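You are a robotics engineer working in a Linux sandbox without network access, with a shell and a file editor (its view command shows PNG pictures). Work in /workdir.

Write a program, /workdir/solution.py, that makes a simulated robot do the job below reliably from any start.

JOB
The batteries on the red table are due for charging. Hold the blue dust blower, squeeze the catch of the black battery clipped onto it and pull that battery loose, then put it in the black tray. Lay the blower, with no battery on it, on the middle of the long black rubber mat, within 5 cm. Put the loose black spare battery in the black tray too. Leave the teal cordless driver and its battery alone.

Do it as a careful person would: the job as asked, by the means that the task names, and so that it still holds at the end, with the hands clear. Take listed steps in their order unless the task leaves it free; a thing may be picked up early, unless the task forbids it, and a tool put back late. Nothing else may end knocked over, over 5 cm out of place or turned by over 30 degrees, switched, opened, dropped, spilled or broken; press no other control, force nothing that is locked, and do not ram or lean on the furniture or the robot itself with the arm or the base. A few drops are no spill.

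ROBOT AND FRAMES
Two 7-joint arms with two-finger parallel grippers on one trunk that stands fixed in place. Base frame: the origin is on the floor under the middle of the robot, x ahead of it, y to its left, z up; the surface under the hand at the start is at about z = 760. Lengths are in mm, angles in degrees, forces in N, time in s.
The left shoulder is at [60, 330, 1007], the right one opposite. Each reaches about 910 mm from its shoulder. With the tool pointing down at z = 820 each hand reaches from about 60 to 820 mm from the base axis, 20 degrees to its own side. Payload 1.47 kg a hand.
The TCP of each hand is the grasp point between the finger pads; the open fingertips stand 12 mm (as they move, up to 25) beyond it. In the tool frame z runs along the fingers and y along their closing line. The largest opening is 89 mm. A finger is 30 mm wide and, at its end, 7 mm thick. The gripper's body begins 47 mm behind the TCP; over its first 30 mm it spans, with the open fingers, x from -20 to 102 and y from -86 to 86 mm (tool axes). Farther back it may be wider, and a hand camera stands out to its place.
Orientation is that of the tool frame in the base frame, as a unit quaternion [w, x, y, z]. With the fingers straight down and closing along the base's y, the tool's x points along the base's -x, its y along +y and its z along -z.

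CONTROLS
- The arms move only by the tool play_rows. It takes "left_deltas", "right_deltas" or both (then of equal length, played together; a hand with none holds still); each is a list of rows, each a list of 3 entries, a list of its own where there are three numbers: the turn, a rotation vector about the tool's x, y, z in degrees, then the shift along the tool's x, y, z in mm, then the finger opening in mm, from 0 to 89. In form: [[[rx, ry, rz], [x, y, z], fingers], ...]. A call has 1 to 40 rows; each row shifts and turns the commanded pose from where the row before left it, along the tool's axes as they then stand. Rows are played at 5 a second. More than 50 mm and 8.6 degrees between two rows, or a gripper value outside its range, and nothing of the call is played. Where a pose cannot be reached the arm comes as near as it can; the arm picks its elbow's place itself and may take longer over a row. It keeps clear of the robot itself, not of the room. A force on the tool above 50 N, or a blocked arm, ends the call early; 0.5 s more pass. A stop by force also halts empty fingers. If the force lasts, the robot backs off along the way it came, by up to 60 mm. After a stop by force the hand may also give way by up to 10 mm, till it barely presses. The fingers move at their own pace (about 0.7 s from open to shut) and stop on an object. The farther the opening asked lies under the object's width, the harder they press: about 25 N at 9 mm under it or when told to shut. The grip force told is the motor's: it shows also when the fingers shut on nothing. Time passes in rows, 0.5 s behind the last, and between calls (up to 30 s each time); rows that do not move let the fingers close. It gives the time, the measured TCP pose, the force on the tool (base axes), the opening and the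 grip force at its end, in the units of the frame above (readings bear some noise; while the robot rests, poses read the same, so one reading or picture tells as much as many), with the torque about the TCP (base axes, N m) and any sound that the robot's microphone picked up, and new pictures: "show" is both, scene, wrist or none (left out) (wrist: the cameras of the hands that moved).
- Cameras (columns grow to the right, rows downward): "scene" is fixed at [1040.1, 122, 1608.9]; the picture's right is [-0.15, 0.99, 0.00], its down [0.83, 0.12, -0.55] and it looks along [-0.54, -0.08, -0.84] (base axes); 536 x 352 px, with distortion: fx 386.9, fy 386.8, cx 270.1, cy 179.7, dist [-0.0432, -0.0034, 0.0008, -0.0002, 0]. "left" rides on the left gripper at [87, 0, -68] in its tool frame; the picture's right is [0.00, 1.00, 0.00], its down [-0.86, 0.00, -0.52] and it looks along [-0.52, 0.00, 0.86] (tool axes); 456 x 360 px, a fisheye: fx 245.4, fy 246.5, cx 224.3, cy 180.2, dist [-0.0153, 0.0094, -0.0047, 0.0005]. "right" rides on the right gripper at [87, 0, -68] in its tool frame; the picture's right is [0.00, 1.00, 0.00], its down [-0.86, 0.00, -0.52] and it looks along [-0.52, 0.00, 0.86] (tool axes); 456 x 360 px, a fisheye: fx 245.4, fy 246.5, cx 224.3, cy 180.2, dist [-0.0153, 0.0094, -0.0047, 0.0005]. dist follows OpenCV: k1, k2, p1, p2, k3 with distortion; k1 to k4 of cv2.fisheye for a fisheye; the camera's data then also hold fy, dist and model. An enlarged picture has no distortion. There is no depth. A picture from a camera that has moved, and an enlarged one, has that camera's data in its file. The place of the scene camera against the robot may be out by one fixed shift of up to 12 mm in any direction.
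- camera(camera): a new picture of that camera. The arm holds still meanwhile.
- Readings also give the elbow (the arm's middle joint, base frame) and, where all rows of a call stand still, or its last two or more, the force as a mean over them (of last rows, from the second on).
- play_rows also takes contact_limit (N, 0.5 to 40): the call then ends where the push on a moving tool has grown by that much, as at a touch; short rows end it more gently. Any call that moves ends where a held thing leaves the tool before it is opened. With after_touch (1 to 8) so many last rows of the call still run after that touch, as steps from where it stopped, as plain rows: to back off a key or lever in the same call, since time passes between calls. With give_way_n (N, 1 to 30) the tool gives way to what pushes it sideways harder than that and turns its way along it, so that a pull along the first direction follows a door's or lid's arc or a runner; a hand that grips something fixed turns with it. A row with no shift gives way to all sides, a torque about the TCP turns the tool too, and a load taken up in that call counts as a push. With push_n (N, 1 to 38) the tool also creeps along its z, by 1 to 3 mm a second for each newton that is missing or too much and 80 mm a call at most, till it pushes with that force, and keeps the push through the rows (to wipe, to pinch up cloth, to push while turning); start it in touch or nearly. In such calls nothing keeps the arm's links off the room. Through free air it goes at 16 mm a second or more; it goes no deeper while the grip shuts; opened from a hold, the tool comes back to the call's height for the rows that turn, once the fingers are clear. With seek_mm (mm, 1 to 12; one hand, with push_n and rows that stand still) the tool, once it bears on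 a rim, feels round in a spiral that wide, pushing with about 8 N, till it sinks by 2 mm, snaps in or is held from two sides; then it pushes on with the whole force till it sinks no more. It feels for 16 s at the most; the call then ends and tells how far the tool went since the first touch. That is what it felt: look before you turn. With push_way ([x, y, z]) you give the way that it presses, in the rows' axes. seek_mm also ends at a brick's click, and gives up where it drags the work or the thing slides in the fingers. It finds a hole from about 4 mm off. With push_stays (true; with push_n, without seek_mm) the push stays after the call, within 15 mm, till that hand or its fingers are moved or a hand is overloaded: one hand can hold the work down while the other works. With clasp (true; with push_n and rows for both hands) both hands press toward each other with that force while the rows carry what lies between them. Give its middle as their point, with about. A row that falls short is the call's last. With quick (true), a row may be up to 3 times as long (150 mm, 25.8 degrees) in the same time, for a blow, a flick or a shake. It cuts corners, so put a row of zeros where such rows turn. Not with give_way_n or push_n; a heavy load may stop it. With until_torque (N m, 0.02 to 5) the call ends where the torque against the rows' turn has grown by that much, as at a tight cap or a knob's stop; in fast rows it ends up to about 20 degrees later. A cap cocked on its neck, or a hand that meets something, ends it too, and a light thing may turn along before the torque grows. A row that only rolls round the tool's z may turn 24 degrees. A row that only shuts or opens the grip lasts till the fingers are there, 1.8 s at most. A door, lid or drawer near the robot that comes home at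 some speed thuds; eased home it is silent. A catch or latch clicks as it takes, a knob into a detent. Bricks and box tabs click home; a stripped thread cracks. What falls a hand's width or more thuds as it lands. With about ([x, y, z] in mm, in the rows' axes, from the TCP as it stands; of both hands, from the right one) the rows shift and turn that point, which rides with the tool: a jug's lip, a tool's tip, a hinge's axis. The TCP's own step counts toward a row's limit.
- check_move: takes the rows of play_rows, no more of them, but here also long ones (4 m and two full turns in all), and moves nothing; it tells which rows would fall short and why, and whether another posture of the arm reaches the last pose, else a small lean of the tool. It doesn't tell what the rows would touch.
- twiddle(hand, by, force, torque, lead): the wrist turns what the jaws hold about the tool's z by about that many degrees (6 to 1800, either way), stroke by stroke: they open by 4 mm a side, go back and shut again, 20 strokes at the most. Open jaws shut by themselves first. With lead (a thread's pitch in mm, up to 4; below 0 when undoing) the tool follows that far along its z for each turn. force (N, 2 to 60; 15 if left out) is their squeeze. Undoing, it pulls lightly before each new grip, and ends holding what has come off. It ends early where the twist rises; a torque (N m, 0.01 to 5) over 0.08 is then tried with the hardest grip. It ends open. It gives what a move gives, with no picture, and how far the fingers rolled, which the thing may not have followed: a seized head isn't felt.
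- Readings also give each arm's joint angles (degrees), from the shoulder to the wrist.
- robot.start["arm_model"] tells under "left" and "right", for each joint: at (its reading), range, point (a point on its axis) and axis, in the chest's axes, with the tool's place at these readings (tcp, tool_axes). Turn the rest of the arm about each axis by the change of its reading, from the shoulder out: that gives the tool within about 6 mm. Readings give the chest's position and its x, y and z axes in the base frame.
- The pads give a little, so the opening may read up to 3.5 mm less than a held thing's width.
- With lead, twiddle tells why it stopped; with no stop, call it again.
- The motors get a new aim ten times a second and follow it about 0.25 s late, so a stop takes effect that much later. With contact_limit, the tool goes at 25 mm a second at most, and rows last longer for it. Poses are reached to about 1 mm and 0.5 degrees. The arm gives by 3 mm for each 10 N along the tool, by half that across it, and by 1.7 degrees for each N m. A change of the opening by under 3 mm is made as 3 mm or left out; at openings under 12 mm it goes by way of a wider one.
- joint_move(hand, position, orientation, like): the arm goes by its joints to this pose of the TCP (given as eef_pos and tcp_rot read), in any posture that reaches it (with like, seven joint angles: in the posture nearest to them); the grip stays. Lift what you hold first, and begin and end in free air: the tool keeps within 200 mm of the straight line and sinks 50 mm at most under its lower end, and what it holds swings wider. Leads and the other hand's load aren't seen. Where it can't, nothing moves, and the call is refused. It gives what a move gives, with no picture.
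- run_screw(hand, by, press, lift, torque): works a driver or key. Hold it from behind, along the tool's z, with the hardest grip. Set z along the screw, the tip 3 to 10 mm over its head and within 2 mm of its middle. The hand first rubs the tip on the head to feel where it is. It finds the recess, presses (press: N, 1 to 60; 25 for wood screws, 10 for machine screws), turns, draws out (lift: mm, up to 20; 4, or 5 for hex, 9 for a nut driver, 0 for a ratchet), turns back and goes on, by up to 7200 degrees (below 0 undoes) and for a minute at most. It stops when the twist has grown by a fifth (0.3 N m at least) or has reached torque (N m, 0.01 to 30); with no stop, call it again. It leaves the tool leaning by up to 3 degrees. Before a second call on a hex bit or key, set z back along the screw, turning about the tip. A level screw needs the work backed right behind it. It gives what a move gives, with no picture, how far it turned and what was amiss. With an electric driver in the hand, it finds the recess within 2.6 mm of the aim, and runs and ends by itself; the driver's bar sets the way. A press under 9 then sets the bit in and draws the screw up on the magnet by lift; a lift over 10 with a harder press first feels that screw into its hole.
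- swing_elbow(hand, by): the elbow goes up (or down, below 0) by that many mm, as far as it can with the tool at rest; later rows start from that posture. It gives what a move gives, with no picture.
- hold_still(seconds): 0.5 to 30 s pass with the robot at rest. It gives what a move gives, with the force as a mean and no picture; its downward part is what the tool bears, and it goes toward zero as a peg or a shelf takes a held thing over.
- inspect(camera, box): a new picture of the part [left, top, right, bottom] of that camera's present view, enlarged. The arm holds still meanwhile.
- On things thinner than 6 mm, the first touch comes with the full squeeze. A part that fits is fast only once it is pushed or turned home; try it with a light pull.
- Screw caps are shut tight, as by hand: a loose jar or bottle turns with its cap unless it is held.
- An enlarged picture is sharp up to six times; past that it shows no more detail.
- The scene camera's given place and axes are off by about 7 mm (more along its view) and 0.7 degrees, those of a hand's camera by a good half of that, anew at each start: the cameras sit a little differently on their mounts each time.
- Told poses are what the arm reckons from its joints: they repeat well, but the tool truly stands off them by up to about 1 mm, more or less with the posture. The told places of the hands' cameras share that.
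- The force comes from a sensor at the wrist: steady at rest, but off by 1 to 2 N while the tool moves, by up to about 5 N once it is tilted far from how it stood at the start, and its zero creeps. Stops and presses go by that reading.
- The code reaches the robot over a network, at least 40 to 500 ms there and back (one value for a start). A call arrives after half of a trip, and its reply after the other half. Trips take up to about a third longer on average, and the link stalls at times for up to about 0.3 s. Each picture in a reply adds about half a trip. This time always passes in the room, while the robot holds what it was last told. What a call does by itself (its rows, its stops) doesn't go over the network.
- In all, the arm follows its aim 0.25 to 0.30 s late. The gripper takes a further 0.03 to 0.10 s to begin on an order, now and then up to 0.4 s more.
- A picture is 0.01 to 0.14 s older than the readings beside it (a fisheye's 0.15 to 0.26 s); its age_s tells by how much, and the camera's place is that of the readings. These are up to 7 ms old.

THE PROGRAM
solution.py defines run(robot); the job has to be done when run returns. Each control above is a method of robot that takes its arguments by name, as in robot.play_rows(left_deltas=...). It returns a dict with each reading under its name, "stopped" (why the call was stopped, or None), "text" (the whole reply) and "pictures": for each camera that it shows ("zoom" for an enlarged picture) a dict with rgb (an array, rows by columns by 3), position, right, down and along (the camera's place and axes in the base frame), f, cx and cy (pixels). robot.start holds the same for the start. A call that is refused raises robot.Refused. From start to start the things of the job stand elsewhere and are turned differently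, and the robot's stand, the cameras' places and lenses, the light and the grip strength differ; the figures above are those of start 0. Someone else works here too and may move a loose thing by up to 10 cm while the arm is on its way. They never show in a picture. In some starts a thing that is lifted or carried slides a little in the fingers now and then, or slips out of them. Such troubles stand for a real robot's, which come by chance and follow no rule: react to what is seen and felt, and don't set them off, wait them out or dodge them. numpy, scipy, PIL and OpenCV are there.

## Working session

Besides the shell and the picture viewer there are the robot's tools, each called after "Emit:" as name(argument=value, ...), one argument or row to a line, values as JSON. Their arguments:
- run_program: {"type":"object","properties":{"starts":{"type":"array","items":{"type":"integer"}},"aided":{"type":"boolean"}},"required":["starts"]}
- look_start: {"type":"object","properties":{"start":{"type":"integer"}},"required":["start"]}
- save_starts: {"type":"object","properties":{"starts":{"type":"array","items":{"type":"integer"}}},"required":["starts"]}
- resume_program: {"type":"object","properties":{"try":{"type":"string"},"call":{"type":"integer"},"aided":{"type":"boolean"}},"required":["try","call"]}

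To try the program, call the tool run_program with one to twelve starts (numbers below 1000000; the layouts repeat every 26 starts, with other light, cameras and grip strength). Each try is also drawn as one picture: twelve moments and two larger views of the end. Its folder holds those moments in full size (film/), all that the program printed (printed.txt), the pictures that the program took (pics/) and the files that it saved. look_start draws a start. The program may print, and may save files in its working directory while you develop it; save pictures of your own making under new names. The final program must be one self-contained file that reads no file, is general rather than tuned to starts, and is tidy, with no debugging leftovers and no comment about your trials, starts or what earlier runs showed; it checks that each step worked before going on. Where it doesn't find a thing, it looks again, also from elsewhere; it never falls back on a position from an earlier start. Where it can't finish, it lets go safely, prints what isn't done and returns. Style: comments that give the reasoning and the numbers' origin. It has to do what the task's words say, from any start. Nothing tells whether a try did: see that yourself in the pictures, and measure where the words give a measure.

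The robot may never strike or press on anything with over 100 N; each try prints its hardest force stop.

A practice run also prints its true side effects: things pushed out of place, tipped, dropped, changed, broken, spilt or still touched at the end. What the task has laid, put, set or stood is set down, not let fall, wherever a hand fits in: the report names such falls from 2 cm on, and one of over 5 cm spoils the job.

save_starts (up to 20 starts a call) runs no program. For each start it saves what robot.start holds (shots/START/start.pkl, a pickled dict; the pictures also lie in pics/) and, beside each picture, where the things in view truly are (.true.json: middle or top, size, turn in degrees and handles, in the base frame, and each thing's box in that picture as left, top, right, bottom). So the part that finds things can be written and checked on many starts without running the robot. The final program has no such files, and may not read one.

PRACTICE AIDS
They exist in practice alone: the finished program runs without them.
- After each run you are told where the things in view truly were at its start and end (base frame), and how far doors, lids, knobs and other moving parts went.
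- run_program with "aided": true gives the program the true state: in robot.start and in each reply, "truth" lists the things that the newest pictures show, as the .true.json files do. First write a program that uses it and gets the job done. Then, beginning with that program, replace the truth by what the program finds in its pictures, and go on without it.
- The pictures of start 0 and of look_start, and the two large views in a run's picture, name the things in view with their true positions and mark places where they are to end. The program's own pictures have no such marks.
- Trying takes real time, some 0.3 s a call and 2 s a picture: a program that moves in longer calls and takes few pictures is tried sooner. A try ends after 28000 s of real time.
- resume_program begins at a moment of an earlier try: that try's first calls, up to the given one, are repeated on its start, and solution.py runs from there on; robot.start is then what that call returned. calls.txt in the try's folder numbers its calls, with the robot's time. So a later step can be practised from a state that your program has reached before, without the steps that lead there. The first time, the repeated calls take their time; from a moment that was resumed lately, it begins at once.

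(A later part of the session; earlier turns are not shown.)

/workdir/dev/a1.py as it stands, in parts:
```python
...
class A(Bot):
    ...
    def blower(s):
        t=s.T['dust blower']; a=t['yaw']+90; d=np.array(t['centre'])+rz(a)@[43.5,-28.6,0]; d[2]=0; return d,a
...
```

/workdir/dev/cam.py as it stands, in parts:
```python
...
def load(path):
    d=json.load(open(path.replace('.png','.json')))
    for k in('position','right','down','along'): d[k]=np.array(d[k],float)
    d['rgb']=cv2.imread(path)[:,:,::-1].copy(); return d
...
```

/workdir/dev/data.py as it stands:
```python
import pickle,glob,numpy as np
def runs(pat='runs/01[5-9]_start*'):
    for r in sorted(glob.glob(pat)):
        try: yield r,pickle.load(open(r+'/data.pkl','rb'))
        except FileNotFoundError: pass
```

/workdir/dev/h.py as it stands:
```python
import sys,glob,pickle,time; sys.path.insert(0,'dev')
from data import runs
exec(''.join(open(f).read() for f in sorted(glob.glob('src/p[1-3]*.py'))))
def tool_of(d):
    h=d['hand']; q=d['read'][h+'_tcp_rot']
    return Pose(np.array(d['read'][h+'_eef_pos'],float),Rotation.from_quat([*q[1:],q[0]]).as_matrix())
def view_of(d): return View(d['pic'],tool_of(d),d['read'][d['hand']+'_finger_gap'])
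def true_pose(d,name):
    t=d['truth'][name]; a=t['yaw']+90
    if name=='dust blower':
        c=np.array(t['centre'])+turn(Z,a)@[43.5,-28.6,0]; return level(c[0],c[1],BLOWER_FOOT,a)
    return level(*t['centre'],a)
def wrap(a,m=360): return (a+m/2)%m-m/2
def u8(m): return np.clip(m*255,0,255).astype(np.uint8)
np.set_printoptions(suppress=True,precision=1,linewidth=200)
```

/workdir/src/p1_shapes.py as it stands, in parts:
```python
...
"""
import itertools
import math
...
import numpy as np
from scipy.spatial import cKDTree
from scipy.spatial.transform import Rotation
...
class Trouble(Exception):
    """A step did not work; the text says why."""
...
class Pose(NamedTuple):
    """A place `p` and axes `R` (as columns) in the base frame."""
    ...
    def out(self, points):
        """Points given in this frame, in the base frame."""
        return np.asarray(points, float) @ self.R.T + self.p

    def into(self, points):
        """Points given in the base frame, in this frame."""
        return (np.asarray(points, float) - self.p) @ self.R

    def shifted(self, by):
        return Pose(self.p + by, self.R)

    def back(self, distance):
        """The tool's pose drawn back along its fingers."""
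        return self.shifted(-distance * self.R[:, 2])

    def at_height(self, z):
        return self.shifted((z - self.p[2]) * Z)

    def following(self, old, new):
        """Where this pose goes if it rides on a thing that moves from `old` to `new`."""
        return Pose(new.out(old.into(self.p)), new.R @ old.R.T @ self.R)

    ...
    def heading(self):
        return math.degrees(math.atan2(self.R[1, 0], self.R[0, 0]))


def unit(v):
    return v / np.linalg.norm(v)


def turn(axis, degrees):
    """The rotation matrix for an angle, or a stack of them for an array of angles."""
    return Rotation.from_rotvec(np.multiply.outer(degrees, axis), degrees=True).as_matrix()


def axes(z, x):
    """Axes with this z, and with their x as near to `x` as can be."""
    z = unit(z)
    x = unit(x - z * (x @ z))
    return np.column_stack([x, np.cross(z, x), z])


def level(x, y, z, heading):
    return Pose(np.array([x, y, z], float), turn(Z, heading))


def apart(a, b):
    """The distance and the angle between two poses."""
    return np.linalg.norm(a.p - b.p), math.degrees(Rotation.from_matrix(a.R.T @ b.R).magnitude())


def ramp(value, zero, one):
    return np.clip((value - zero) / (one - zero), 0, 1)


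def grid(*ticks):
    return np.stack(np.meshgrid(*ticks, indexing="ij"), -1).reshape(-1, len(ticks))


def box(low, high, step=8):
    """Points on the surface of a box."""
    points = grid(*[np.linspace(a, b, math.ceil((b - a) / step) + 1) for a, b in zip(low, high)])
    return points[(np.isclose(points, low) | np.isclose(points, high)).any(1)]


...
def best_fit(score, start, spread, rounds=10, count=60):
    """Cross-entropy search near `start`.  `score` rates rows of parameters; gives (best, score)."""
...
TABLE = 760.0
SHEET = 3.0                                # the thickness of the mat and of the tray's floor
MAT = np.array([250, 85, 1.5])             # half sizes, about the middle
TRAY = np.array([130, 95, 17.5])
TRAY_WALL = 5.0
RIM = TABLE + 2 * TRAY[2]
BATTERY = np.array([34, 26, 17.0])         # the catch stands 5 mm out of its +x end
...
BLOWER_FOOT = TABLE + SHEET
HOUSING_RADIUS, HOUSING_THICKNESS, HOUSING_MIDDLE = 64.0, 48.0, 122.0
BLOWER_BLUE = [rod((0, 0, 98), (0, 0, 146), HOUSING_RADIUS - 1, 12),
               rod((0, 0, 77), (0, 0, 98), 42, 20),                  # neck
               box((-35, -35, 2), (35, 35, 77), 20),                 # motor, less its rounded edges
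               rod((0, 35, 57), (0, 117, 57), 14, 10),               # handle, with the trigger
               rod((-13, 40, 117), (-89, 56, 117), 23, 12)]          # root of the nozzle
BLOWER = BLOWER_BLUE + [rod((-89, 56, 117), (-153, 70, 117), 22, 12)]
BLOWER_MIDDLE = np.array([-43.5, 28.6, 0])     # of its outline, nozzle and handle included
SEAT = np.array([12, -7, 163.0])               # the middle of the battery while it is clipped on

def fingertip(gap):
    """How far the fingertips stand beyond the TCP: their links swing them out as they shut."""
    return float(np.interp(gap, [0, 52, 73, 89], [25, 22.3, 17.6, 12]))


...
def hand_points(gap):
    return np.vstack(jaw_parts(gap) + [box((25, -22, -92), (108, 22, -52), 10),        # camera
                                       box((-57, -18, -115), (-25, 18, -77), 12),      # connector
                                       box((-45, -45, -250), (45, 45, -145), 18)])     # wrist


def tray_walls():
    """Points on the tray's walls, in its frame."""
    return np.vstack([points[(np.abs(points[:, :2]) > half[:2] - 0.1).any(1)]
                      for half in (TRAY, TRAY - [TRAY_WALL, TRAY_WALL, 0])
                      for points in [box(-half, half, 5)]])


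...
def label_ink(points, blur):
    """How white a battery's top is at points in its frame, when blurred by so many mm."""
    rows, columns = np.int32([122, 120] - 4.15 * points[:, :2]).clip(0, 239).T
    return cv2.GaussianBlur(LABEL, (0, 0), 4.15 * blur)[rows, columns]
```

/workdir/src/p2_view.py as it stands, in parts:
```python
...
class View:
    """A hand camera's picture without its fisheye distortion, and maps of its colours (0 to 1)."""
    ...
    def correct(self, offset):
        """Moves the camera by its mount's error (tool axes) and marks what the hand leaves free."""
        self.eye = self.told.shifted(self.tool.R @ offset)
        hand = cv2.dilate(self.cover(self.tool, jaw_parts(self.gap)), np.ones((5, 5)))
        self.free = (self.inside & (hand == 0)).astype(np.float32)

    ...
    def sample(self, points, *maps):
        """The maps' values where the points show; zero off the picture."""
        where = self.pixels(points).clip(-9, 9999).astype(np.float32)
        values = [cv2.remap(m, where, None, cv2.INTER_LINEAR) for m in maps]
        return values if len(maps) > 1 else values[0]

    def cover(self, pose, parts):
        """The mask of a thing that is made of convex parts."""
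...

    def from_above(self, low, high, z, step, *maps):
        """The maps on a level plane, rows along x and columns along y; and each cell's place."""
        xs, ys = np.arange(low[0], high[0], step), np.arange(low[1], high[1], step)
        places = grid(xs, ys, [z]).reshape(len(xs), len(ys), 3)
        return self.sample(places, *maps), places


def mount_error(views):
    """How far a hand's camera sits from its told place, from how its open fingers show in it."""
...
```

```bash
cd /workdir; python - <<'E'
import pickle,glob,numpy as np
f=sorted(glob.glob('shots/*/start.pkl'))[0]; s=pickle.load(open(f,'rb'))
np.set_printoptions(suppress=True,precision=2,linewidth=200)
m=s['arm_model']['right']
for k,v in m.items(): print(k,np.array(v).tolist())
print([k for k in s])
E
tail -4 runs/017_start14/log.txt | cut -c1-600; tail -3 runs/017_start14/calls.txt | cut -c1-600; grep -h 'lower\|settle\|still' runs/016_start5/log.txt runs/017_start4/log.txt | cut -c1-170; grep -h -A1 '^pull' runs/016_start5/log.txt | cut -c1-150 | head -12
```

```text
at [44.82, -14.75, -6.7, 111.48, -1.68, 83.17, -141.47]
range [[-175.0, 175.0], [-116.0, 118.0], [-175.0, 175.0], [-3.0, 181.0], [-175.0, 175.0], [-95.0, 178.0], [-175.0, 175.0]]
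point [[60.0, -330.0, 0.0], [60.0, -330.0, 0.0], [7.1, -382.6, 283.3], [47.2, -351.4, 296.6], [321.8, -135.5, 332.8], [321.8, -135.5, 332.8], [381.2, -88.2, 235.8]]
axis [[0.0, 0.0, 1.0], [-0.7049, 0.7093, 0.0], [-0.1806, -0.1794, 0.9671], [-0.6201, 0.784, 0.0297], [0.7766, 0.6187, -0.1189], [-0.6231, 0.7822, 0.0005], [-0.0003, 0.0004, -1.0]]
slides [False, False, False, False, False, False, False]
tcp [381.2, -88.1, 86.0]
tool_axes [[-1.0, -0.0001, 0.0003], [-0.0001, 1.0, 0.0004], [-0.0003, 0.0004, -1.0]]
['stopped', 'text', 'clock', 'left_eef_pos', 'left_tcp_rot', 'left_ft_force', 'left_torque', 'left_finger_gap', 'left_grasp_force', 'left_joint angles', 'left_elbow', 'right_eef_pos', 'right_tcp_rot', 'right_ft_force', 'right_torque', 'right_finger_gap', 'right_grasp_force', 'right_joint angles', 'right_elbow', 'chest position', 'chest axes', 'pictures', 'arm_model']
jump left t=8.4 [ 559.8  250.1 1150. ] err [-0.2  0.1  0. ] 0.3deg F=[0.0, 0.0, 0.2] T=[0.01, 0.0, -0.01] gap=88.7 gf=0.0
 right t=11.5 [ 449.8 -200.4 1149.4] err [-0.2 -0.4 -0.6] 0.2deg F=[0.0, 0.0, 0.3] T=[0.0, -0.01, 0.0] gap=88.7 gf=0.0
ik [  14.  -14.   18.  144. -120.   55.   52.] 0.0
EXC Refused('it found no way there; nothing moved')
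3 8.8 s camera
4 9.4 s camera
5 11.5 s play_rows
    truth dust blower [650.0, 214.0, 836.0] -98.0 0
    truth blower battery pack [700.0, 171.0, 926.0] -98.0 0
    truth lamp blower [723.0, -154.0, 777.0] -50.0 0
    truth dust blower [650.0, 213.0, 845.0] -99.0 6
    truth blower battery pack [709.0, 173.0, 931.0] -99.0 6
    truth dust blower [456.0, 165.0, 846.0] -105.0 7
    truth blower battery pack [510.0, 118.0, 931.0] -105.0 7
    truth dust blower [457.0, 164.0, 844.0] -105.0 5
    truth blower battery pack [509.0, 116.0, 930.0] -105.0 5
lower left t=29.9 [426.6 116.5 894. ] err [-0.6 -1.3  9. ] 0.8deg F=[2.5, -0.1, -0.4] T=[0.04, -0.13, 0.0] gap=49.3 gf=27.2
still left t=31.1 [426.1 116.5 893. ]  F=[2.4, -0.3, -0.6] T=[0.05, -0.12, 0.04] gap=49.3 gf=27.9
    truth dust blower [455.0, 164.0, 843.0] -105.0 5
    truth blower battery pack [507.0, 117.0, 929.0] -105.0 5
    truth dust blower [454.0, 162.0, 844.0] -105.0 5
    truth blower battery pack [506.0, 115.0, 931.0] -105.0 5
    truth blower battery pack [504.0, 119.0, 940.0] -104.0 5
    truth blower battery pack [504.0, 119.0, 943.0] -104.0 5
    truth blower battery pack [508.0, 116.0, 980.0] -105.0 5
    truth blower battery pack [365.0, -171.0, 979.0] -82.0 5
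    truth blower battery pack [365.0, -171.0, 824.0] -83.0 5
    truth blower battery pack [365.0, -170.0, 795.0] -82.0 5
    truth blower battery pack [365.0, -169.0, 783.0] -83.0 5
    truth blower battery pack [363.0, -170.0, 780.0] -84.0 0
    truth dust blower [455.0, 164.0, 843.0] -105.0 5
    truth dust blower [454.0, 163.0, 846.0] -105.0 6
    truth dust blower [521.0, 185.0, 853.0] -105.0 7
    truth dust blower [520.0, 184.0, 844.0] -104.0 6
lower left t=75.5 [487.9 135.9 894.2] err [-0.5 -1.   9.2] 1.7deg F=[-1.3, -1.2, -6.0] T=[-0.13, 0.3, 0.1] gap=49.3 gf=27.9
still left t=76.6 [488.3 136.5 894.7]  F=[-1.3, -1.7, -3.6] T=[-0.1, 0.08, 0.05] gap=49.3 gf=27.4
settle left t=77.5 [488.4 136.2 894.5]  F=[-2.5, -1.4, -2.3] T=[-0.02, 0.05, 0.05] gap=49.3 gf=27.8
    truth dust blower [514.0, 182.0, 836.0] -103.0 0grep: runs/016_start5/log.txt: No such file or directory
grep: runs/016_start5/log.txt: No such file or directory
```

```bash
cd /workdir; cat > src/p3_find.py <<'E'


# ----------------------------------------------------------------------------------- finding

REACHED = np.array([[250, -550], [960, 500]])      # corners of the part of the table within reach


def placed(points, places, turns):
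    """The points of one shape at many poses."""
    return points @ turns.transpose(0, 2, 1) + places[:, None]


def eye_in(view, places, turns):
    """The camera's place in the frames of many poses."""
    return (view.eye.p - places)[:, None] @ turns


@functools.cache
def edge_points(*half):
    """Points along a box's edges, and the normals of the two faces that meet at each."""
    half = np.array(half)
    edges = [(half * (s * a + t * b + along * c), s * a, t * b)
             for a, b, c in ((X, Y, Z), (Y, Z, X), (Z, X, Y)) for s in (1, -1) for t in (1, -1)
             for along in np.linspace(-1, 1, int(16 * half @ c / half[0]) + 2)[1:-1]]
    return [np.array(column) for column in zip(*edges)]


def outline_score(view, half, places, turns, margin, weight):
    """For a black box at many poses: how well its outline shows (-1 to 1), and the share in view."""
    points, first, second = edge_points(*half)
    # An edge belongs to the outline if just one of its two faces is turned to the camera.
    sight = eye_in(view, places, turns) - points
    outline = ((sight * first).sum(2) > 0) != ((sight * second).sum(2) > 0)
    (inner, a), (outer, b) = (view.sample(placed(points + s * (first + second), places, turns),
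                                          view.vivid, weight) for s in (-margin, margin))
    shown = outline * a * b / outline.sum(1, keepdims=True).clip(1)
    return (shown * np.tanh((outer - inner) / 0.5)).sum(1), shown.sum(1)


def sweep(picture, places, pattern, radius, headings, count):
    """The `count` best (x, y, heading) for a pattern in a picture from above."""
    step = places[1, 0, 0] - places[0, 0, 0]
    ticks = np.arange(-(radius // step), radius // step + 1) * step
    kernels = [np.float32(pattern(grid(ticks, ticks, [0]) @ turn(Z, h))) for h in headings]
    scores = np.array([cv2.filter2D(picture, -1, kernel.reshape(len(ticks), -1),
                                    borderType=cv2.BORDER_CONSTANT) for kernel in kernels])
    best, peaks = scores.max(0), []
    for _ in range(count):
        i, j = np.unravel_index(best.argmax(), best.shape)
        peaks.append([*places[i, j, :2], headings[scores[:, i, j].argmax()]])
        best[np.linalg.norm(places - places[i, j], axis=2) < 40] = -np.inf
    return peaks


def find_rectangle(view, half, hidden, guess=None):
    """The black mat or tray, or None.  `hidden` lists (pose, parts) of things to pass over."""
    weight = view.free.copy()
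    for pose, parts in hidden:
        weight *= 1 - view.cover(pose, parts)

    def pattern(points):
        beyond = (np.abs(points) - half)[:, :2].max(1)
        return -np.sign(beyond) * (np.abs(beyond) < 12)

    def outline(rows):
        places = np.column_stack([rows[:, :2], np.full(len(rows), TABLE + half[2])])
        return outline_score(view, half, places, turn(Z, rows[:, 2]), 3, weight)

    if guess is None:
        picture, places = view.from_above(REACHED, TABLE + 1.5 * half[2], 5, (view.black - 0.5) * weight)
        seeds = sweep(picture, places, pattern, 1.3 * half[0] + 12, np.arange(-90, 90, 3), 3)
    else:
        seeds = [[*guess.p[:2], guess.heading]]
    best, quality = max((best_fit(lambda rows: outline(rows)[0], seed, [5, 5, 2]) for seed in seeds),
                        key=lambda fit: fit[1])
    # A true outline scores about 0.8 where it is in view.  A search wants more of it than a check.
    share = outline(best[None])[1][0]
    if share > (0.6 if guess is None else 0.25) and quality > 0.55 * share:
        return level(*best[:2], TABLE + half[2], best[2])
    return None


def find_blower(view, guess=None):
    """The blower, upright, from the overlap of its blue parts with the picture's blue; or None."""
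    gain = (2 * view.blue - 1) * view.free
    seat = [box(SEAT - BATTERY, SEAT + BATTERY, 99)]

    def total(row, values):
        pose = level(*row[:2], BLOWER_FOOT, row[2])
        mask = view.cover(pose, BLOWER_BLUE)
        if view.eye.p[2] > BLOWER_FOOT + SEAT[2]:        # the battery may be on or off: pass it over
            mask &= ~view.cover(pose, seat)
        return cv2.mean(values, mask)[0] * cv2.countNonZero(mask)

    def score(rows):
        return np.array([total(row, gain) for row in rows])

    if guess is None:
        # The housing is the widest patch of blue; the nozzle and handle then tell the heading.
        picture, places = view.from_above(REACHED, BLOWER_FOOT + HOUSING_MIDDLE, 5, view.blue)
        (x, y, _), = sweep(picture, places, lambda points: np.linalg.norm(points, axis=1) < 75, 75, [0], 1)
        rows = grid(x + np.arange(-40, 41, 20), y + np.arange(-40, 41, 20), np.arange(-180, 180, 20))
        start = rows[score(rows).argmax()]
    else:
        start = [*guess.p[:2], guess.heading]
    best, overlap = best_fit(score, start, [10, 10, 8], rounds=10, count=42)
    # Three quarters of it must be blue, which leaves room for glare; a few pixels don't count.
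    return level(*best[:2], BLOWER_FOOT, best[2]) if overlap > 0.5 * (total(best, view.free) + 500) else None


class BatteryFit:
    """Rates and refines the poses of a battery that lies on the height `floor` near a place."""

    TOP = grid(np.arange(-18, 18.1, 1.5), np.arange(-21, 21.1, 1.5), [BATTERY[2]])
    CATCH = grid([BATTERY[0] + CATCH / 2], [-9, -3, 3, 9], [-4, 2, 8])
    BODY = grid([-27, -20, 20, 27], [-19, -6, 6, 19], [-10, 0, 10])
    WEIGHTS = np.array([1, 0.5, 0.3, 0.3])

    def __init__(self, view, place, floor):
        self.view, self.floor = view, floor
        self.pixel = np.linalg.norm(place - view.eye.p) / view.FOCAL       # mm that a pixel spans
        self.shades = cv2.GaussianBlur(np.exp(view.light), (0, 0), 0.8 / self.pixel)
        self.ink = label_ink(self.TOP, math.hypot(0.8, 0.8 * self.pixel))

    def signs(self, places, turns):
        """How well the label, the outline, the catch and the black body show: each up to 1."""
        view, eye = self.view, eye_in(self.view, places, turns)
        shade, free = view.sample(placed(self.TOP, places, turns), self.shades, view.free)
        shade, ink = (v - (v * free).sum(1, keepdims=True) / free.sum(1, keepdims=True).clip(1)
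                      for v in (shade, self.ink))
        match = (shade * ink * free).sum(1) / np.sqrt(((shade ** 2 + 25) * free).sum(1)
                                                      * (ink ** 2).sum(1) + 1e-9)
        facing = (eye[:, 0, 2] - BATTERY[2]) / np.linalg.norm(eye[:, 0], axis=1)

        # The edges are rounded, which takes 1.3 mm off the outline.
        outline, _ = outline_score(view, BATTERY - 1.3, places, turns, 1.5 * self.pixel + 0.5, view.free)

        # The catch is hidden where the line of sight passes through the battery's end face.
        sight = eye - self.CATCH
        at_face = self.CATCH + sight * (CATCH / 2) / (-sight[..., :1]).clip(1e-3)
        shows = (np.abs(at_face[..., 1:]) > BATTERY[1:] - 1).any(2)
        cyan, free = view.sample(placed(self.CATCH, places, turns), view.cyan, view.free)
        return np.array([match * ramp(facing, 0.15, 0.35), outline,
                         (shows * free * (1.4 * cyan - 0.4)).mean(1),
                         view.sample(placed(self.BODY, places, turns), view.black).mean(1)])

    def refine(self, guess, spread, tilt=0):
        """The best pose near `guess`, tilted against it only if `tilt` is given; and its signs."""
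        def poses(rows):
            turns = Rotation.from_rotvec(rows[:, 2:], degrees=True).as_matrix() @ guess.R
            return np.column_stack([rows[:, :2], self.floor + half_height(turns)]), turns

        best, _ = best_fit(lambda rows: self.WEIGHTS @ self.signs(*poses(rows)), [*guess.p[:2], 0, 0, 0],
                           [spread, spread, tilt, tilt, 1.5 * spread], 14 if tilt else 9, 120)
        places, turns = poses(best[None])
        return Pose(places[0], turns[0]), self.signs(places, turns)[:, 0]

    def confirm(self, guess, spread=3):
        """The battery near `guess` and its score, or None.  It lies flat unless it clearly leans."""
        pose, signs = self.refine(Pose(guess.p, flattened(guess.R)), spread)
        if signs[0] < 0.9:
            leaning, others = self.refine(guess, 5, tilt=12)
            if self.WEIGHTS @ (others - signs) > 0.12:
                pose, signs = leaning, others
        label, outline, catch, body = signs
        # The label matches by 0.9; a fan's white hub, the nearest thing to it, by 0.75 at most.
        if label > 0.82 or (outline > 0.55 and catch > 0.4 and body > 0.8):
            return pose, self.WEIGHTS @ signs
        return None


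def label_seeds(view, floor, region):
    """Poses where the label of an upright battery may be."""
    (shade, black, free), places = view.from_above(region, floor + 2 * BATTERY[2], 1.5,
                                                   np.exp(view.light), view.black, view.free)
    # Keep the detail of the letters' size, at even contrast, where the ground is black.
    fine = cv2.GaussianBlur(shade, (0, 0), 0.7) - cv2.GaussianBlur(shade, (0, 0), 2)
    fine *= free / np.sqrt(cv2.GaussianBlur(fine ** 2, (0, 0), 8) + 4)
    fine *= ramp(cv2.GaussianBlur(black, (0, 0), 14), 0.2, 0.5)
    peaks = sweep(fine, places, lambda points: label_ink(points, 1.3) - label_ink(points, 3), 25,
                  np.arange(-180, 180, 8), 4)
    return [level(x, y, floor + BATTERY[2], heading) for x, y, heading in peaks]


def catch_seeds(view, floor, region, known):
    """Poses of a battery that has tumbled onto any face, with its catch on a patch of cyan."""
    _, _, sizes, centres = cv2.connectedComponentsWithStats(np.uint8(view.cyan * view.free > 0.5))
    for centre in centres[1:][sizes[1:, cv2.CC_STAT_AREA] >= 8]:
        ray = view.ray(centre)
        spot = view.eye.p + ray * (floor + BATTERY[2] - view.eye.p[2]) / min(ray[2], -0.01)
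        if (spot[:2] < region[0]).any() or (spot[:2] > region[1]).any() or any(
                np.linalg.norm(spot - battery.out([BATTERY[0], 0, 0])) < 25 for battery in known):
            continue
        fit = BatteryFit(view, spot, floor)
        for face in [turn(X, angle) for angle in (0, 90, 180, 270)] + [turn(Y, -90)]:
            turns = turn(Z, np.arange(0, 360, 8)) @ face
            catches = turns @ fit.CATCH.mean(0)
            heights = floor + half_height(turns) + catches[:, 2]
            places = view.eye.p + np.outer((heights - view.eye.p[2]) / ray[2], ray) - catches
            best = (fit.WEIGHTS @ fit.signs(places, turns)).argmax()
            yield Pose(places[best], turns[best])


def distinct(poses):
    """The poses without those that repeat an earlier one: no two batteries lie within 30 mm."""
    kept = []
    for pose in poses:
        if all(apart(pose, other)[0] > 30 for other in kept):
            kept.append(pose)
    return kept


def find_batteries(view, floor, region):
    """All batteries in a region that lie on the height `floor`, the clearest first."""
    def confirmed(seeds):
        return list(filter(None, (BatteryFit(view, seed.p, floor).confirm(seed) for seed in seeds)))

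    found = confirmed(label_seeds(view, floor, region))
    found += confirmed(catch_seeds(view, floor, region, [pose for pose, score in found if score > 1.2]))
    return distinct(pose for pose, _ in sorted(found, key=lambda fit: -fit[1]))


def battery_near(view, guess, floor, others=()):
    """The battery at `guess`, else the nearest within the 10 cm that it may have been moved; or None."""
    fit = BatteryFit(view, guess.p, floor).confirm(guess, spread=4)
    if fit and fit[1] > 1.2:                       # with its label; without, the face is in doubt
        return fit[0]
    found = find_batteries(view, floor, guess.p[:2] + [[-130], [130]]) + ([fit[0]] if fit else [])
    found = [pose for pose in distinct(found) if all(apart(pose, other)[0] > 30 for other in others)]
    return min(found, key=lambda pose: apart(pose, guess)[0], default=None)


def find_clutter(views, mat, known):
    """Points of whatever else stands on the table: those that no view shows against bare ground."""
    points = grid(*[np.arange(a, b, 8) for a, b in REACHED.T], np.arange(TABLE + 12, TABLE + 130, 10))
    points = points.reshape(-1, len(np.unique(points[:, 2])), 3)
    bare = taken = 0
    for view in views:
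        covered = sum(cv2.dilate(view.cover(pose, parts), np.ones((9, 9))) for pose, parts in known)
        telling = view.free * (covered == 0)
        ground = np.maximum(view.table, cv2.dilate(view.cover(mat, [box(-MAT, MAT, 50)]), np.ones((5, 5))))
        seen, free = view.sample(points, telling, telling * cv2.medianBlur(np.float32(ground), 5))
        bare, taken = bare + (free > 0.3), taken + (seen - free > 0.7)
    solid = (bare == 0) & (taken >= 2)
    return points[solid]
E
cat > src/p4_arm.py <<'E'


# -------------------------------------------------------------------------------------- arms

OPEN = 89.0
SAFE = 1090.0                   # a joint move may sink by 50 mm, and still clears all on the table
LOOKING_DOWN = axes(-Z, Y)      # the camera then looks across the table, toward the robot's right
ELBOW_UP = [[20, 10, 0, 90, 0, 90, roll] for roll in (-120, 0, 120)]      # postures to start from


class Arm:
    """One arm: its readings, its kinematics, its moves and its camera."""

    def __init__(self, robot, readings, side):
        self.robot, self.readings, self.side = robot, readings, side
        self.opening = OPEN
        self.finger_views, self.mount = [], np.zeros(3)
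        model = robot.start["arm_model"][side]
        chest = Pose(np.array(readings["chest position"]), np.array(readings["chest axes"]).T)
        self.zero = np.array(model["at"])
        self.points = chest.out(model["point"])
        self.axes = [unit(chest.R @ axis) for axis in model["axis"]]
        self.tool = Pose(chest.out(model["tcp"]), chest.R @ np.array(model["tool_axes"]).T)
        # Plans keep 10 degrees off the stops, and the elbow (straight at 21) a little bent.
        self.ranges = np.array(model["range"]) + [10, -10]
        self.ranges[3, 0] = 48
        self.parking = Pose(np.array([430, math.copysign(380, self.points[0, 1]), 1150]), LOOKING_DOWN)

    @property
    def pose(self):
        w, *xyz = self.readings[self.side + "_tcp_rot"]
        return Pose(np.array(self.readings[self.side + "_eef_pos"], float),
                    Rotation.from_quat([*xyz, w]).as_matrix())

    @property
    def joints(self):
        return np.array(self.readings[self.side + "_joint angles"], float)

    @property
    def gap(self):
        return self.readings[self.side + "_finger_gap"]

    @property
    def load(self):
        """The downward force on the tool."""
        return -self.readings[self.side + "_ft_force"][2]

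    def forward(self, joints):
        """For rows of joint angles: the tool's places and axes, and the joints' points and axes."""
        R, shift = np.tile(np.eye(3), (len(joints), 1, 1)), np.zeros((len(joints), 3))
        points, hinges = [], []
        for point, axis, angles in zip(self.points, self.axes, (joints - self.zero).T):
            points.append(R @ point + shift)
            hinges.append(R @ axis)
            R = R @ turn(axis, angles)
            shift = points[-1] - R @ point
        return R @ self.tool.p + shift, R @ self.tool.R, np.stack(points, 1), np.stack(hinges, 1)

    def solve(self, poses, postures):
        """Joint angles for each pose, near its posture (damped least squares); and which reach."""
        places, turns = map(np.array, zip(*poses))
        postures = np.broadcast_to(np.array(postures, float), (len(poses), 7))
        joints = postures.copy()
        for step in range(60):
            p, R, points, hinges = self.forward(joints)
            error = np.hstack([(places - p) / 300, np.cross(R, turns, axis=1).sum(2) / 2])
            rates = np.concatenate([np.cross(hinges, p[:, None] - points) / 300, hinges], 2)
            drift = np.radians(postures - joints)[:, None] * (0.2 if step < 35 else 0)
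            change = drift + np.linalg.solve(rates.transpose(0, 2, 1) @ rates + 1e-3 * np.eye(6),
                                             (error[:, None] - drift @ rates).transpose(0, 2, 1)
                                             ).transpose(0, 2, 1) @ rates.transpose(0, 2, 1)
            change = change[:, 0] / (np.abs(change).max(2) / 0.3).clip(1)
            joints = (joints + np.degrees(change)).clip(*self.ranges.T)
        return joints, (np.linalg.norm(places - p, axis=1) < 1) & (np.abs(R - turns).max((1, 2)) < 0.02)

    def postures(self, poses, choices=ELBOW_UP):
        """For each pose the joint angles that stay nearest to one of the choices; and which reach."""
        choices = np.array(choices, float)
        joints, reached = self.solve([pose for pose in poses for _ in choices], np.tile(choices, (len(poses), 1)))
        joints, reached = joints.reshape(len(poses), -1, 7), reached.reshape(len(poses), -1)
        strain = np.abs(joints - choices)[..., :6].sum(2) + np.abs(joints[..., 6]) + 1e4 * ~reached
        return joints[np.arange(len(poses)), strain.argmin(1)], reached.any(1)

    def overhead(self, pose, posture):
        """A pose at a safe height over this one, drawn toward the shoulder till it is in reach."""
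        high = pose.at_height(max(pose.p[2], SAFE))
        inward = unit((self.points[0] - high.p) * [1, 1, 0])
        poses = [high.shifted(inward * distance) for distance in range(0, 321, 20)]
        joints, reached = self.solve(poses, posture)
        if not reached.any():
            raise Trouble(f"the {self.side} hand finds no way up")
        return poses[reached.argmax()], joints[reached.argmax()]

    def play(self, rows, **options):
        """Plays rows; False if the robot stopped them."""
        for first in range(0, len(rows), 40):
            reply = self.robot.play_rows(**{self.side + "_deltas": rows[first:first + 40]}, **options)
            self.readings.update(reply)
            if reply["stopped"]:
                return False
        return True

    def move(self, *poses, step=40, touch=None):
        """Goes straight from pose to pose, ending at a push of `touch` N; True if it arrives."""
        rows, last = [], self.pose
        for pose in poses:
            distance, angle = apart(last, pose)
            count = math.ceil(max(distance, 5.5 * angle, 1) / step)          # 7 degrees to 40 mm
            spin = Rotation.from_matrix(last.R.T @ pose.R).as_rotvec(degrees=True) / count
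            rows += [[spin.tolist(), ((pose.p - last.p) @ last.R @ turn(spin, i) / count).tolist(), self.opening]
                     for i in range(count)]
            last = pose
        return self.play(rows, **({"contact_limit": touch} if touch else {})) and max(apart(self.pose, last)) < 6

    def grip(self, opening):
        self.opening = float(opening)
        self.play([[[0, 0, 0], [0, 0, 0], self.opening]] * 2)

    def rise(self):
        if self.pose.p[2] < SAFE - 20:
            self.move(self.overhead(self.pose, self.joints)[0])

    def jump(self, pose, joints, splits=2):
        """A joint move; where the robot finds no way, by way of the posture half-way there."""
        x, y, z, w = Rotation.from_matrix(pose.R).as_quat().tolist()
        try:
            self.readings.update(self.robot.joint_move(hand=self.side, position=pose.p.tolist(),
                                                       orientation=[w, x, y, z], like=joints.tolist()))
        except self.robot.Refused as refusal:
            if not splits:
                raise Trouble(f"the {self.side} arm can't move on: {refusal}") from None
            halfway = (self.joints + joints) / 2
            p, R, _, _ = self.forward(halfway[None])
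            self.jump(*self.overhead(Pose(p[0], R[0]), halfway), splits - 1)
            self.jump(pose, joints, splits - 1)

    def travel(self, pose, postures=ELBOW_UP):
        """Brings the empty hand to a safe height over `pose`, in the posture for it."""
        self.rise()
        self.opening = OPEN
        if self.gap < OPEN - 2:
            self.grip(OPEN)
        pose, joints = self.overhead(pose, self.postures([pose], postures)[0][0])
        if max(apart(self.pose, pose)) > 5:
            self.jump(pose, joints)

    def look(self):
        view = View(self.robot.camera(camera=self.side)["pictures"][self.side], self.pose, self.gap)
        if self.gap > OPEN - 1 and self.pose.p[2] > SAFE - 20 and len(self.finger_views) < 4:
            self.finger_views.append(view)
            self.mount = mount_error(self.finger_views)
        view.correct(self.mount)
        return view

    def body(self, joints):
        """Points on the middle line of the forearm, which is about 50 mm in radius."""
        points = self.forward(np.atleast_2d(joints))[2]
        return np.linspace(points[:, 3], points[:, 5], 8, axis=1)
E
cat > src/p5_job.py <<'E'


# --------------------------------------------------------------------------------------- job

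FLOOR = TABLE + SHEET / 2                  # what a battery lies on: the table, the mat or the tray
BLOWER_TOP = BLOWER_FOOT + HOUSING_MIDDLE + HOUSING_THICKNESS / 2
BATTERY_POINTS = box(-BATTERY, BATTERY + [CATCH, 0, 0], 6)

# The left hand lies level and pinches the housing from above and below.  Coming from 22 degrees
# off the blower's x it points at the centre of weight, and passes beside the nozzle.
PINCH_TURNS = (22, 32, 12, 45)
PINCH_HEIGHT = BLOWER_FOOT + HOUSING_MIDDLE
PINCH_RADIUS = 65.0                        # 3 mm short of where the lower finger meets the neck
PINCH_OPENING = 70.0                       # 11 mm over and under the housing
PINCH_POSTURE = [[12, 25, 25, 130, -135, 84, 65]]
SQUEEZE_POSTURE = [[20, 20, 10, 90, 40, 55, -70]]


class Grip(NamedTuple):
    """A way to take a battery: the tool's pose, the opening before and the gap after shutting."""
    pose: Pose
    opening: float
    width: float


def pinch_pose(blower, angle):
    way = turn(Z, blower.heading + angle) @ X
    return Pose(blower.p + HOUSING_MIDDLE * Z, axes(way, np.cross(way, Z))).back(PINCH_RADIUS)


def squeeze_grip(battery, tilt):
    """The grip, end to end, that presses the catch of the battery on the blower.

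    The catch hinges at its top, so the closing line dips toward it by `tilt`: that finger's corner
    then bears low on the catch, 4 mm over the housing, and the other finger keeps above the left
    hand's.  The hand leans 30 degrees toward its own shoulder, to reach and to see the label.
    """
    down = turn(X, 30) @ -Z
    R = battery.R @ turn(Y, tilt) @ axes(down, Y)
    corner = battery.out([BATTERY[0] + 2, -6, 4 - BATTERY[2]])
    width = 2 * BATTERY[0] + CATCH
    return Grip(Pose(corner + R @ [15, 1 - width / 2, -fingertip(width)], R), OPEN, width)


def loose_grips(battery):
    """Ways to take a battery off what it lies on, each with a cost for how awkward it is."""
    floor = battery.p[2] - half_height(battery.R)
    # Gripping end to end would press the catch and leaves little room, so it comes last.
    for across, width, middle, cost in ((Y, 2 * BATTERY[1], 0, 0), (Z, 2 * BATTERY[2], 0, 0),
                                        (X, 2 * BATTERY[0] + CATCH, CATCH / 2, 40)):
        if abs(battery.R[2] @ across) > 0.7:
            continue
        for sign, lean, roll in itertools.product((1, -1), (0, 15, -15, 30, -30, 45, 60), (0, 12, -12)):
            line = sign * battery.R @ across
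            x = unit(np.cross(line, -Z))
            R = axes(np.cross(x, line), x) @ turn(Y, lean) @ turn(X, roll)
            # The pads' ends lie on the battery's middle, but the fingers stay 7 mm off the floor.
            pose = Pose(battery.out(middle * across), R).back(10)
            tips = pose.out(grid([-15, 15], [-width / 2 - 8, width / 2 + 8], [fingertip(width)]))
            pose = pose.shifted(max(0, floor + 7 - tips[:, 2].min()) * Z)
            yield Grip(pose, min(OPEN, width + 20), width), cost + abs(lean) / 3 + abs(roll)


def between(a, b, step):
    """Poses from `a` to `b`, both included, at most `step` apart."""
    spin = Rotation.from_matrix(b.R @ a.R.T).as_rotvec(degrees=True)
    count = math.ceil(max(apart(a, b)[0], 3 * apart(a, b)[1], 1) / step)
    return [Pose(a.p + share * (b.p - a.p), turn(spin, share) @ a.R) for share in np.linspace(0, 1, count + 1)]


def clearance(room, points, enough=25):
    """How far the nearest of the points is from anything in the room, up to `enough`."""
    return min(enough, room.query(points, distance_upper_bound=enough)[0].min())


class Job:
    def __init__(self, robot):
        readings = dict(robot.start)
        self.left, self.right = Arm(robot, readings, "left"), Arm(robot, readings, "right")
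        self.mat = self.tray = self.blower = None
        self.batteries = []                # those that lie about or in the tray
        self.clutter = None
        self.pinch_gap = None              # set while the left hand holds the blower
        self.failed_grips = []

    # ---- looking round

    def travel(self, arm, pose, postures=ELBOW_UP):
        """Brings a hand over `pose`, with the other out of its way unless that holds the blower."""
        other = self.right if arm is self.left else self.left
        if self.pinch_gap is None:
            other.travel(other.parking)
        arm.travel(pose, postures)

    def survey(self, count):
        """Looks the table over, from more and more places till all is found, with `count` batteries."""
        self.mat = self.tray = self.blower = None
        views, self.batteries = [], []
        for arm, x, y in ((self.left, 560, 250), (self.right, 430, -60), (self.right, 600, -60),
                          (self.right, 560, -220), (self.right, 450, 80), (self.left, 660, 170),
                          (self.left, 420, 120), (self.left, 560, 400)):
            self.travel(arm, Pose(np.array([x, y, 1150.0]), LOOKING_DOWN))
            view = arm.look()
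            views.append(view)
            if arm is self.left:
                self.blower = self.blower or find_blower(view)
                self.mat = self.mat or find_rectangle(view, MAT, [(self.blower, BLOWER)] if self.blower else [])
            else:
                self.tray = self.tray or find_rectangle(view, TRAY, [(self.mat, [box(-MAT, MAT, 50)])] if self.mat else [])
            self.batteries = distinct(find_batteries(view, FLOOR, REACHED) + self.batteries)
            if self.blower and (on_top := self.battery_on_blower(view)):
                self.batteries = distinct([on_top] + self.batteries)
            if len(views) >= 3 and self.blower and self.mat and self.tray and len(self.batteries) >= count:
                break
        for name in ("blower", "mat", "tray"):
            if getattr(self, name) is None:
                raise Trouble(f"the {name} is not to be seen")
        known = [(self.blower, BLOWER), (self.tray, [box(-TRAY, TRAY, 50)])]
        self.clutter = find_clutter(views, self.mat, known + [(pose, [BATTERY_POINTS]) for pose in self.batteries])

    def battery_on_blower(self, view):
        found = find_batteries(view, BLOWER_TOP, self.blower.p[:2] + [[-HOUSING_RADIUS], [HOUSING_RADIUS]])
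        return next((pose for pose in found if np.linalg.norm(self.blower.into(pose.p)[:2]) < HOUSING_RADIUS), None)

    def room(self, without=None):
        """Points on all that a hand might hit, but for the table and the battery at `without`."""
        points = [self.clutter, self.tray.out(tray_walls()), self.blower.out(np.vstack(BLOWER))]
        points += [pose.out(BATTERY_POINTS) for pose in self.batteries if pose is not without]
        if self.pinch_gap:
            points.append(self.left.pose.out(hand_points(self.pinch_gap)))
        return cKDTree(np.vstack(points))

    def in_tray(self, battery):
        """Whether it lies flat and within the walls, give or take the 5 mm that the looks are off."""
        corners = self.tray.into(battery.out(box(-BATTERY, BATTERY, 99)))
        return (np.abs(corners[:, :2]) < TRAY[:2] - TRAY_WALL + 5).all() and np.abs(battery.R[2]).max() > 0.96

    # ---- the blower

    def hold_blower(self):
        arm = self.left
        for attempt in range(4):
            pinches = [pinch_pose(self.blower, angle) for angle in PINCH_TURNS]
            _, reached = arm.postures(pinches, PINCH_POSTURE)
            if not reached.any():
                raise Trouble("the blower is out of the left hand's reach")
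            angle = PINCH_TURNS[reached.argmax()]
            front = pinch_pose(self.blower, angle).back(50)
            if max(apart(arm.pose, front)) > 30:
                self.travel(arm, front, PINCH_POSTURE)
            arm.grip(PINCH_OPENING)
            seen = arm.move(front, touch=4) and find_blower(arm.look(), self.blower)
            if seen and max(apart(seen, self.blower)) < 20:
                # From above and from the side the camera's errors tend opposite ways: take the mean.
                self.blower = between(self.blower, seen, 1e3)[0]._replace(p=(self.blower.p + seen.p) / 2)
                if self.pinch(pinch_pose(self.blower, angle)):
                    return
                arm.grip(PINCH_OPENING)
                arm.move(front, step=15, touch=8)
            self.survey(1)
        raise Trouble("the left hand gets no hold of the blower")

    def pinch(self, pose):
        """Feels for the neck with the lower finger, which sets the depth, and shuts on the housing."""
        arm = self.left
        if not arm.move(pose.back(15), step=10, touch=3) or arm.move(pose.back(-15), step=2, touch=3):
            return False
        held = arm.pose.back(3).at_height(PINCH_HEIGHT)
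        arm.move(held)
        arm.grip(0)
        if abs(arm.gap - HOUSING_THICKNESS) > 2.5:
            return False
        self.blower, self.pinch_gap = self.blower.following(pose, held), arm.gap
        return True

    def blower_sits_firm(self):
        """The gap tells: it widens as soon as the housing sags between the pads."""
        return -3 < self.left.gap - self.pinch_gap < 0.6

    def carry_blower(self, goal):
        """Lifts the blower just off the mat and sets it down at `goal`, taking a new hold if it slips."""
        arm = self.left
        for attempt in range(5):
            if self.pinch_gap is None:
                self.hold_blower()
            if attempt and apart(self.blower, goal)[0] < 10 and apart(self.blower, goal)[1] < 6:
                return
            start = arm.pose.at_height(PINCH_HEIGHT)
            way = between(start, start.following(self.blower, goal), 60)
            for pose in way:                               # 14 mm, of which the hand sags 4
                arrived = arm.move(pose.shifted(14 * Z), step=4 if pose is way[0] else 10)
                if not (arrived and self.blower_sits_firm()):
                    break
            end = pose if arrived else Pose(arm.pose.at_height(PINCH_HEIGHT).p, pinch_level(arm.pose.R))
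            self.blower = self.blower.following(start, end)
            arm.move(end.shifted(-2 * Z), step=2, touch=14)              # till the mat bears its 11 N
            if pose is way[-1] and arrived and self.blower_sits_firm():
                return
            self.release_blower()
        raise Trouble("the blower keeps slipping in the left hand")

    def release_blower(self):
        arm = self.left
        arm.grip(PINCH_OPENING + 10)
        self.pinch_gap = None
        arm.move(arm.pose.back(55), step=10, touch=8)

    def lay_blower(self):
        """Lays it so that its foot and its outline's middle are each only 26 mm off the mat's middle."""
        for attempt in range(4):
            goal = Pose(self.mat.p - self.blower.R @ BLOWER_MIDDLE / 2, self.blower.R).at_height(BLOWER_FOOT)
            if self.pinch_gap is None and apart(self.blower, goal)[0] < 15:
                return
            if attempt < 3:
                self.carry_blower(goal)
                self.release_blower()
                self.survey(2)
        raise Trouble("the blower does not come to lie on the middle of the mat")

    # ---- the batteries

    def close_in(self, arm, grip, battery):
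        """Brings the fingers round the battery, with two more looks, as it may have been moved.

        Gives where it was last seen, or None, and whether it is now gripped."""
        floor = battery.p[2] - half_height(battery.R)
        others = [pose for pose in self.batteries if apart(pose, battery)[0] > 30]
        pose = grip.pose
        arm.grip(grip.opening)
        for distance, slack in ((110, 14), (45, 5)):
            seen = arm.move(pose.back(distance), touch=4) and battery_near(arm.look(), battery, floor, others)
            if not seen or max(apart(seen, battery)) > slack:
                break
            pose, battery = pose.following(battery, seen), seen
        else:
            if arm.move(pose.back(12), touch=4) and arm.move(pose, step=2, touch=3):
                arm.grip(0)
                if abs(arm.gap - grip.width) < 5:
                    return seen, True
                arm.grip(grip.opening)
            self.failed_grips.append(pose)
        if (arm.pose.p - pose.p) @ pose.R[:, 2] > -100:
            arm.move(pose.back(110), touch=8)
        return seen or None, False

    def unclip(self):
        """Squeezes the catch and pulls; gives the battery's pose in the hand's hold, or None if it fell."""
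        arm = self.right
        for tilt in (12, 12, 16, 8, 12):
            if self.pinch_gap is None or not self.blower_sits_firm():
                self.release_blower()
                self.hold_blower()
            seat = Pose(self.blower.out(SEAT), self.blower.R)
            self.travel(arm, squeeze_grip(seat, tilt).pose.back(200), SQUEEZE_POSTURE)
            battery = self.battery_on_blower(arm.look())
            if battery is None:
                return None
            battery, gripped = self.close_in(arm, squeeze_grip(battery, tilt), battery)
            if not gripped:
                continue
            start, unloaded = arm.pose, arm.load
            # Freed, it comes off with 15 N and weighs 2 N; far more means that the catch still holds.
            if (arm.move(start.shifted(20 * Z), step=1.5, touch=25) and arm.load - unloaded < 7
                    and arm.move(start.shifted(45 * Z), step=5, touch=10) and arm.gap > 2 * BATTERY[0] - 5):
                return battery.following(start, arm.pose)
            if arm.gap > 2 * BATTERY[0] - 5:
                arm.move(start, step=2, touch=30)
            arm.grip(OPEN)
            arm.move(arm.pose.back(110), step=10, touch=8)
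        raise Trouble("the battery does not come off the blower")

    def choose_grip(self, battery):
        """The hand, grip and posture that take the battery most easily and keep clear of the room."""
        room, plans = self.room(without=battery), []
        grips, costs = zip(*loose_grips(battery))
        for arm, extra in ((self.right, 0), (self.left, 20)):
            joints, reached = arm.postures([grip.pose for grip in grips])
            reached &= arm.solve([grip.pose.back(110) for grip in grips], joints)[1]
            for i in np.flatnonzero(reached):
                grip, hand = grips[i], hand_points(grips[i].opening)
                swept = np.vstack([grip.pose.back(distance).out(hand) for distance in (0, 25, 55, 110)])
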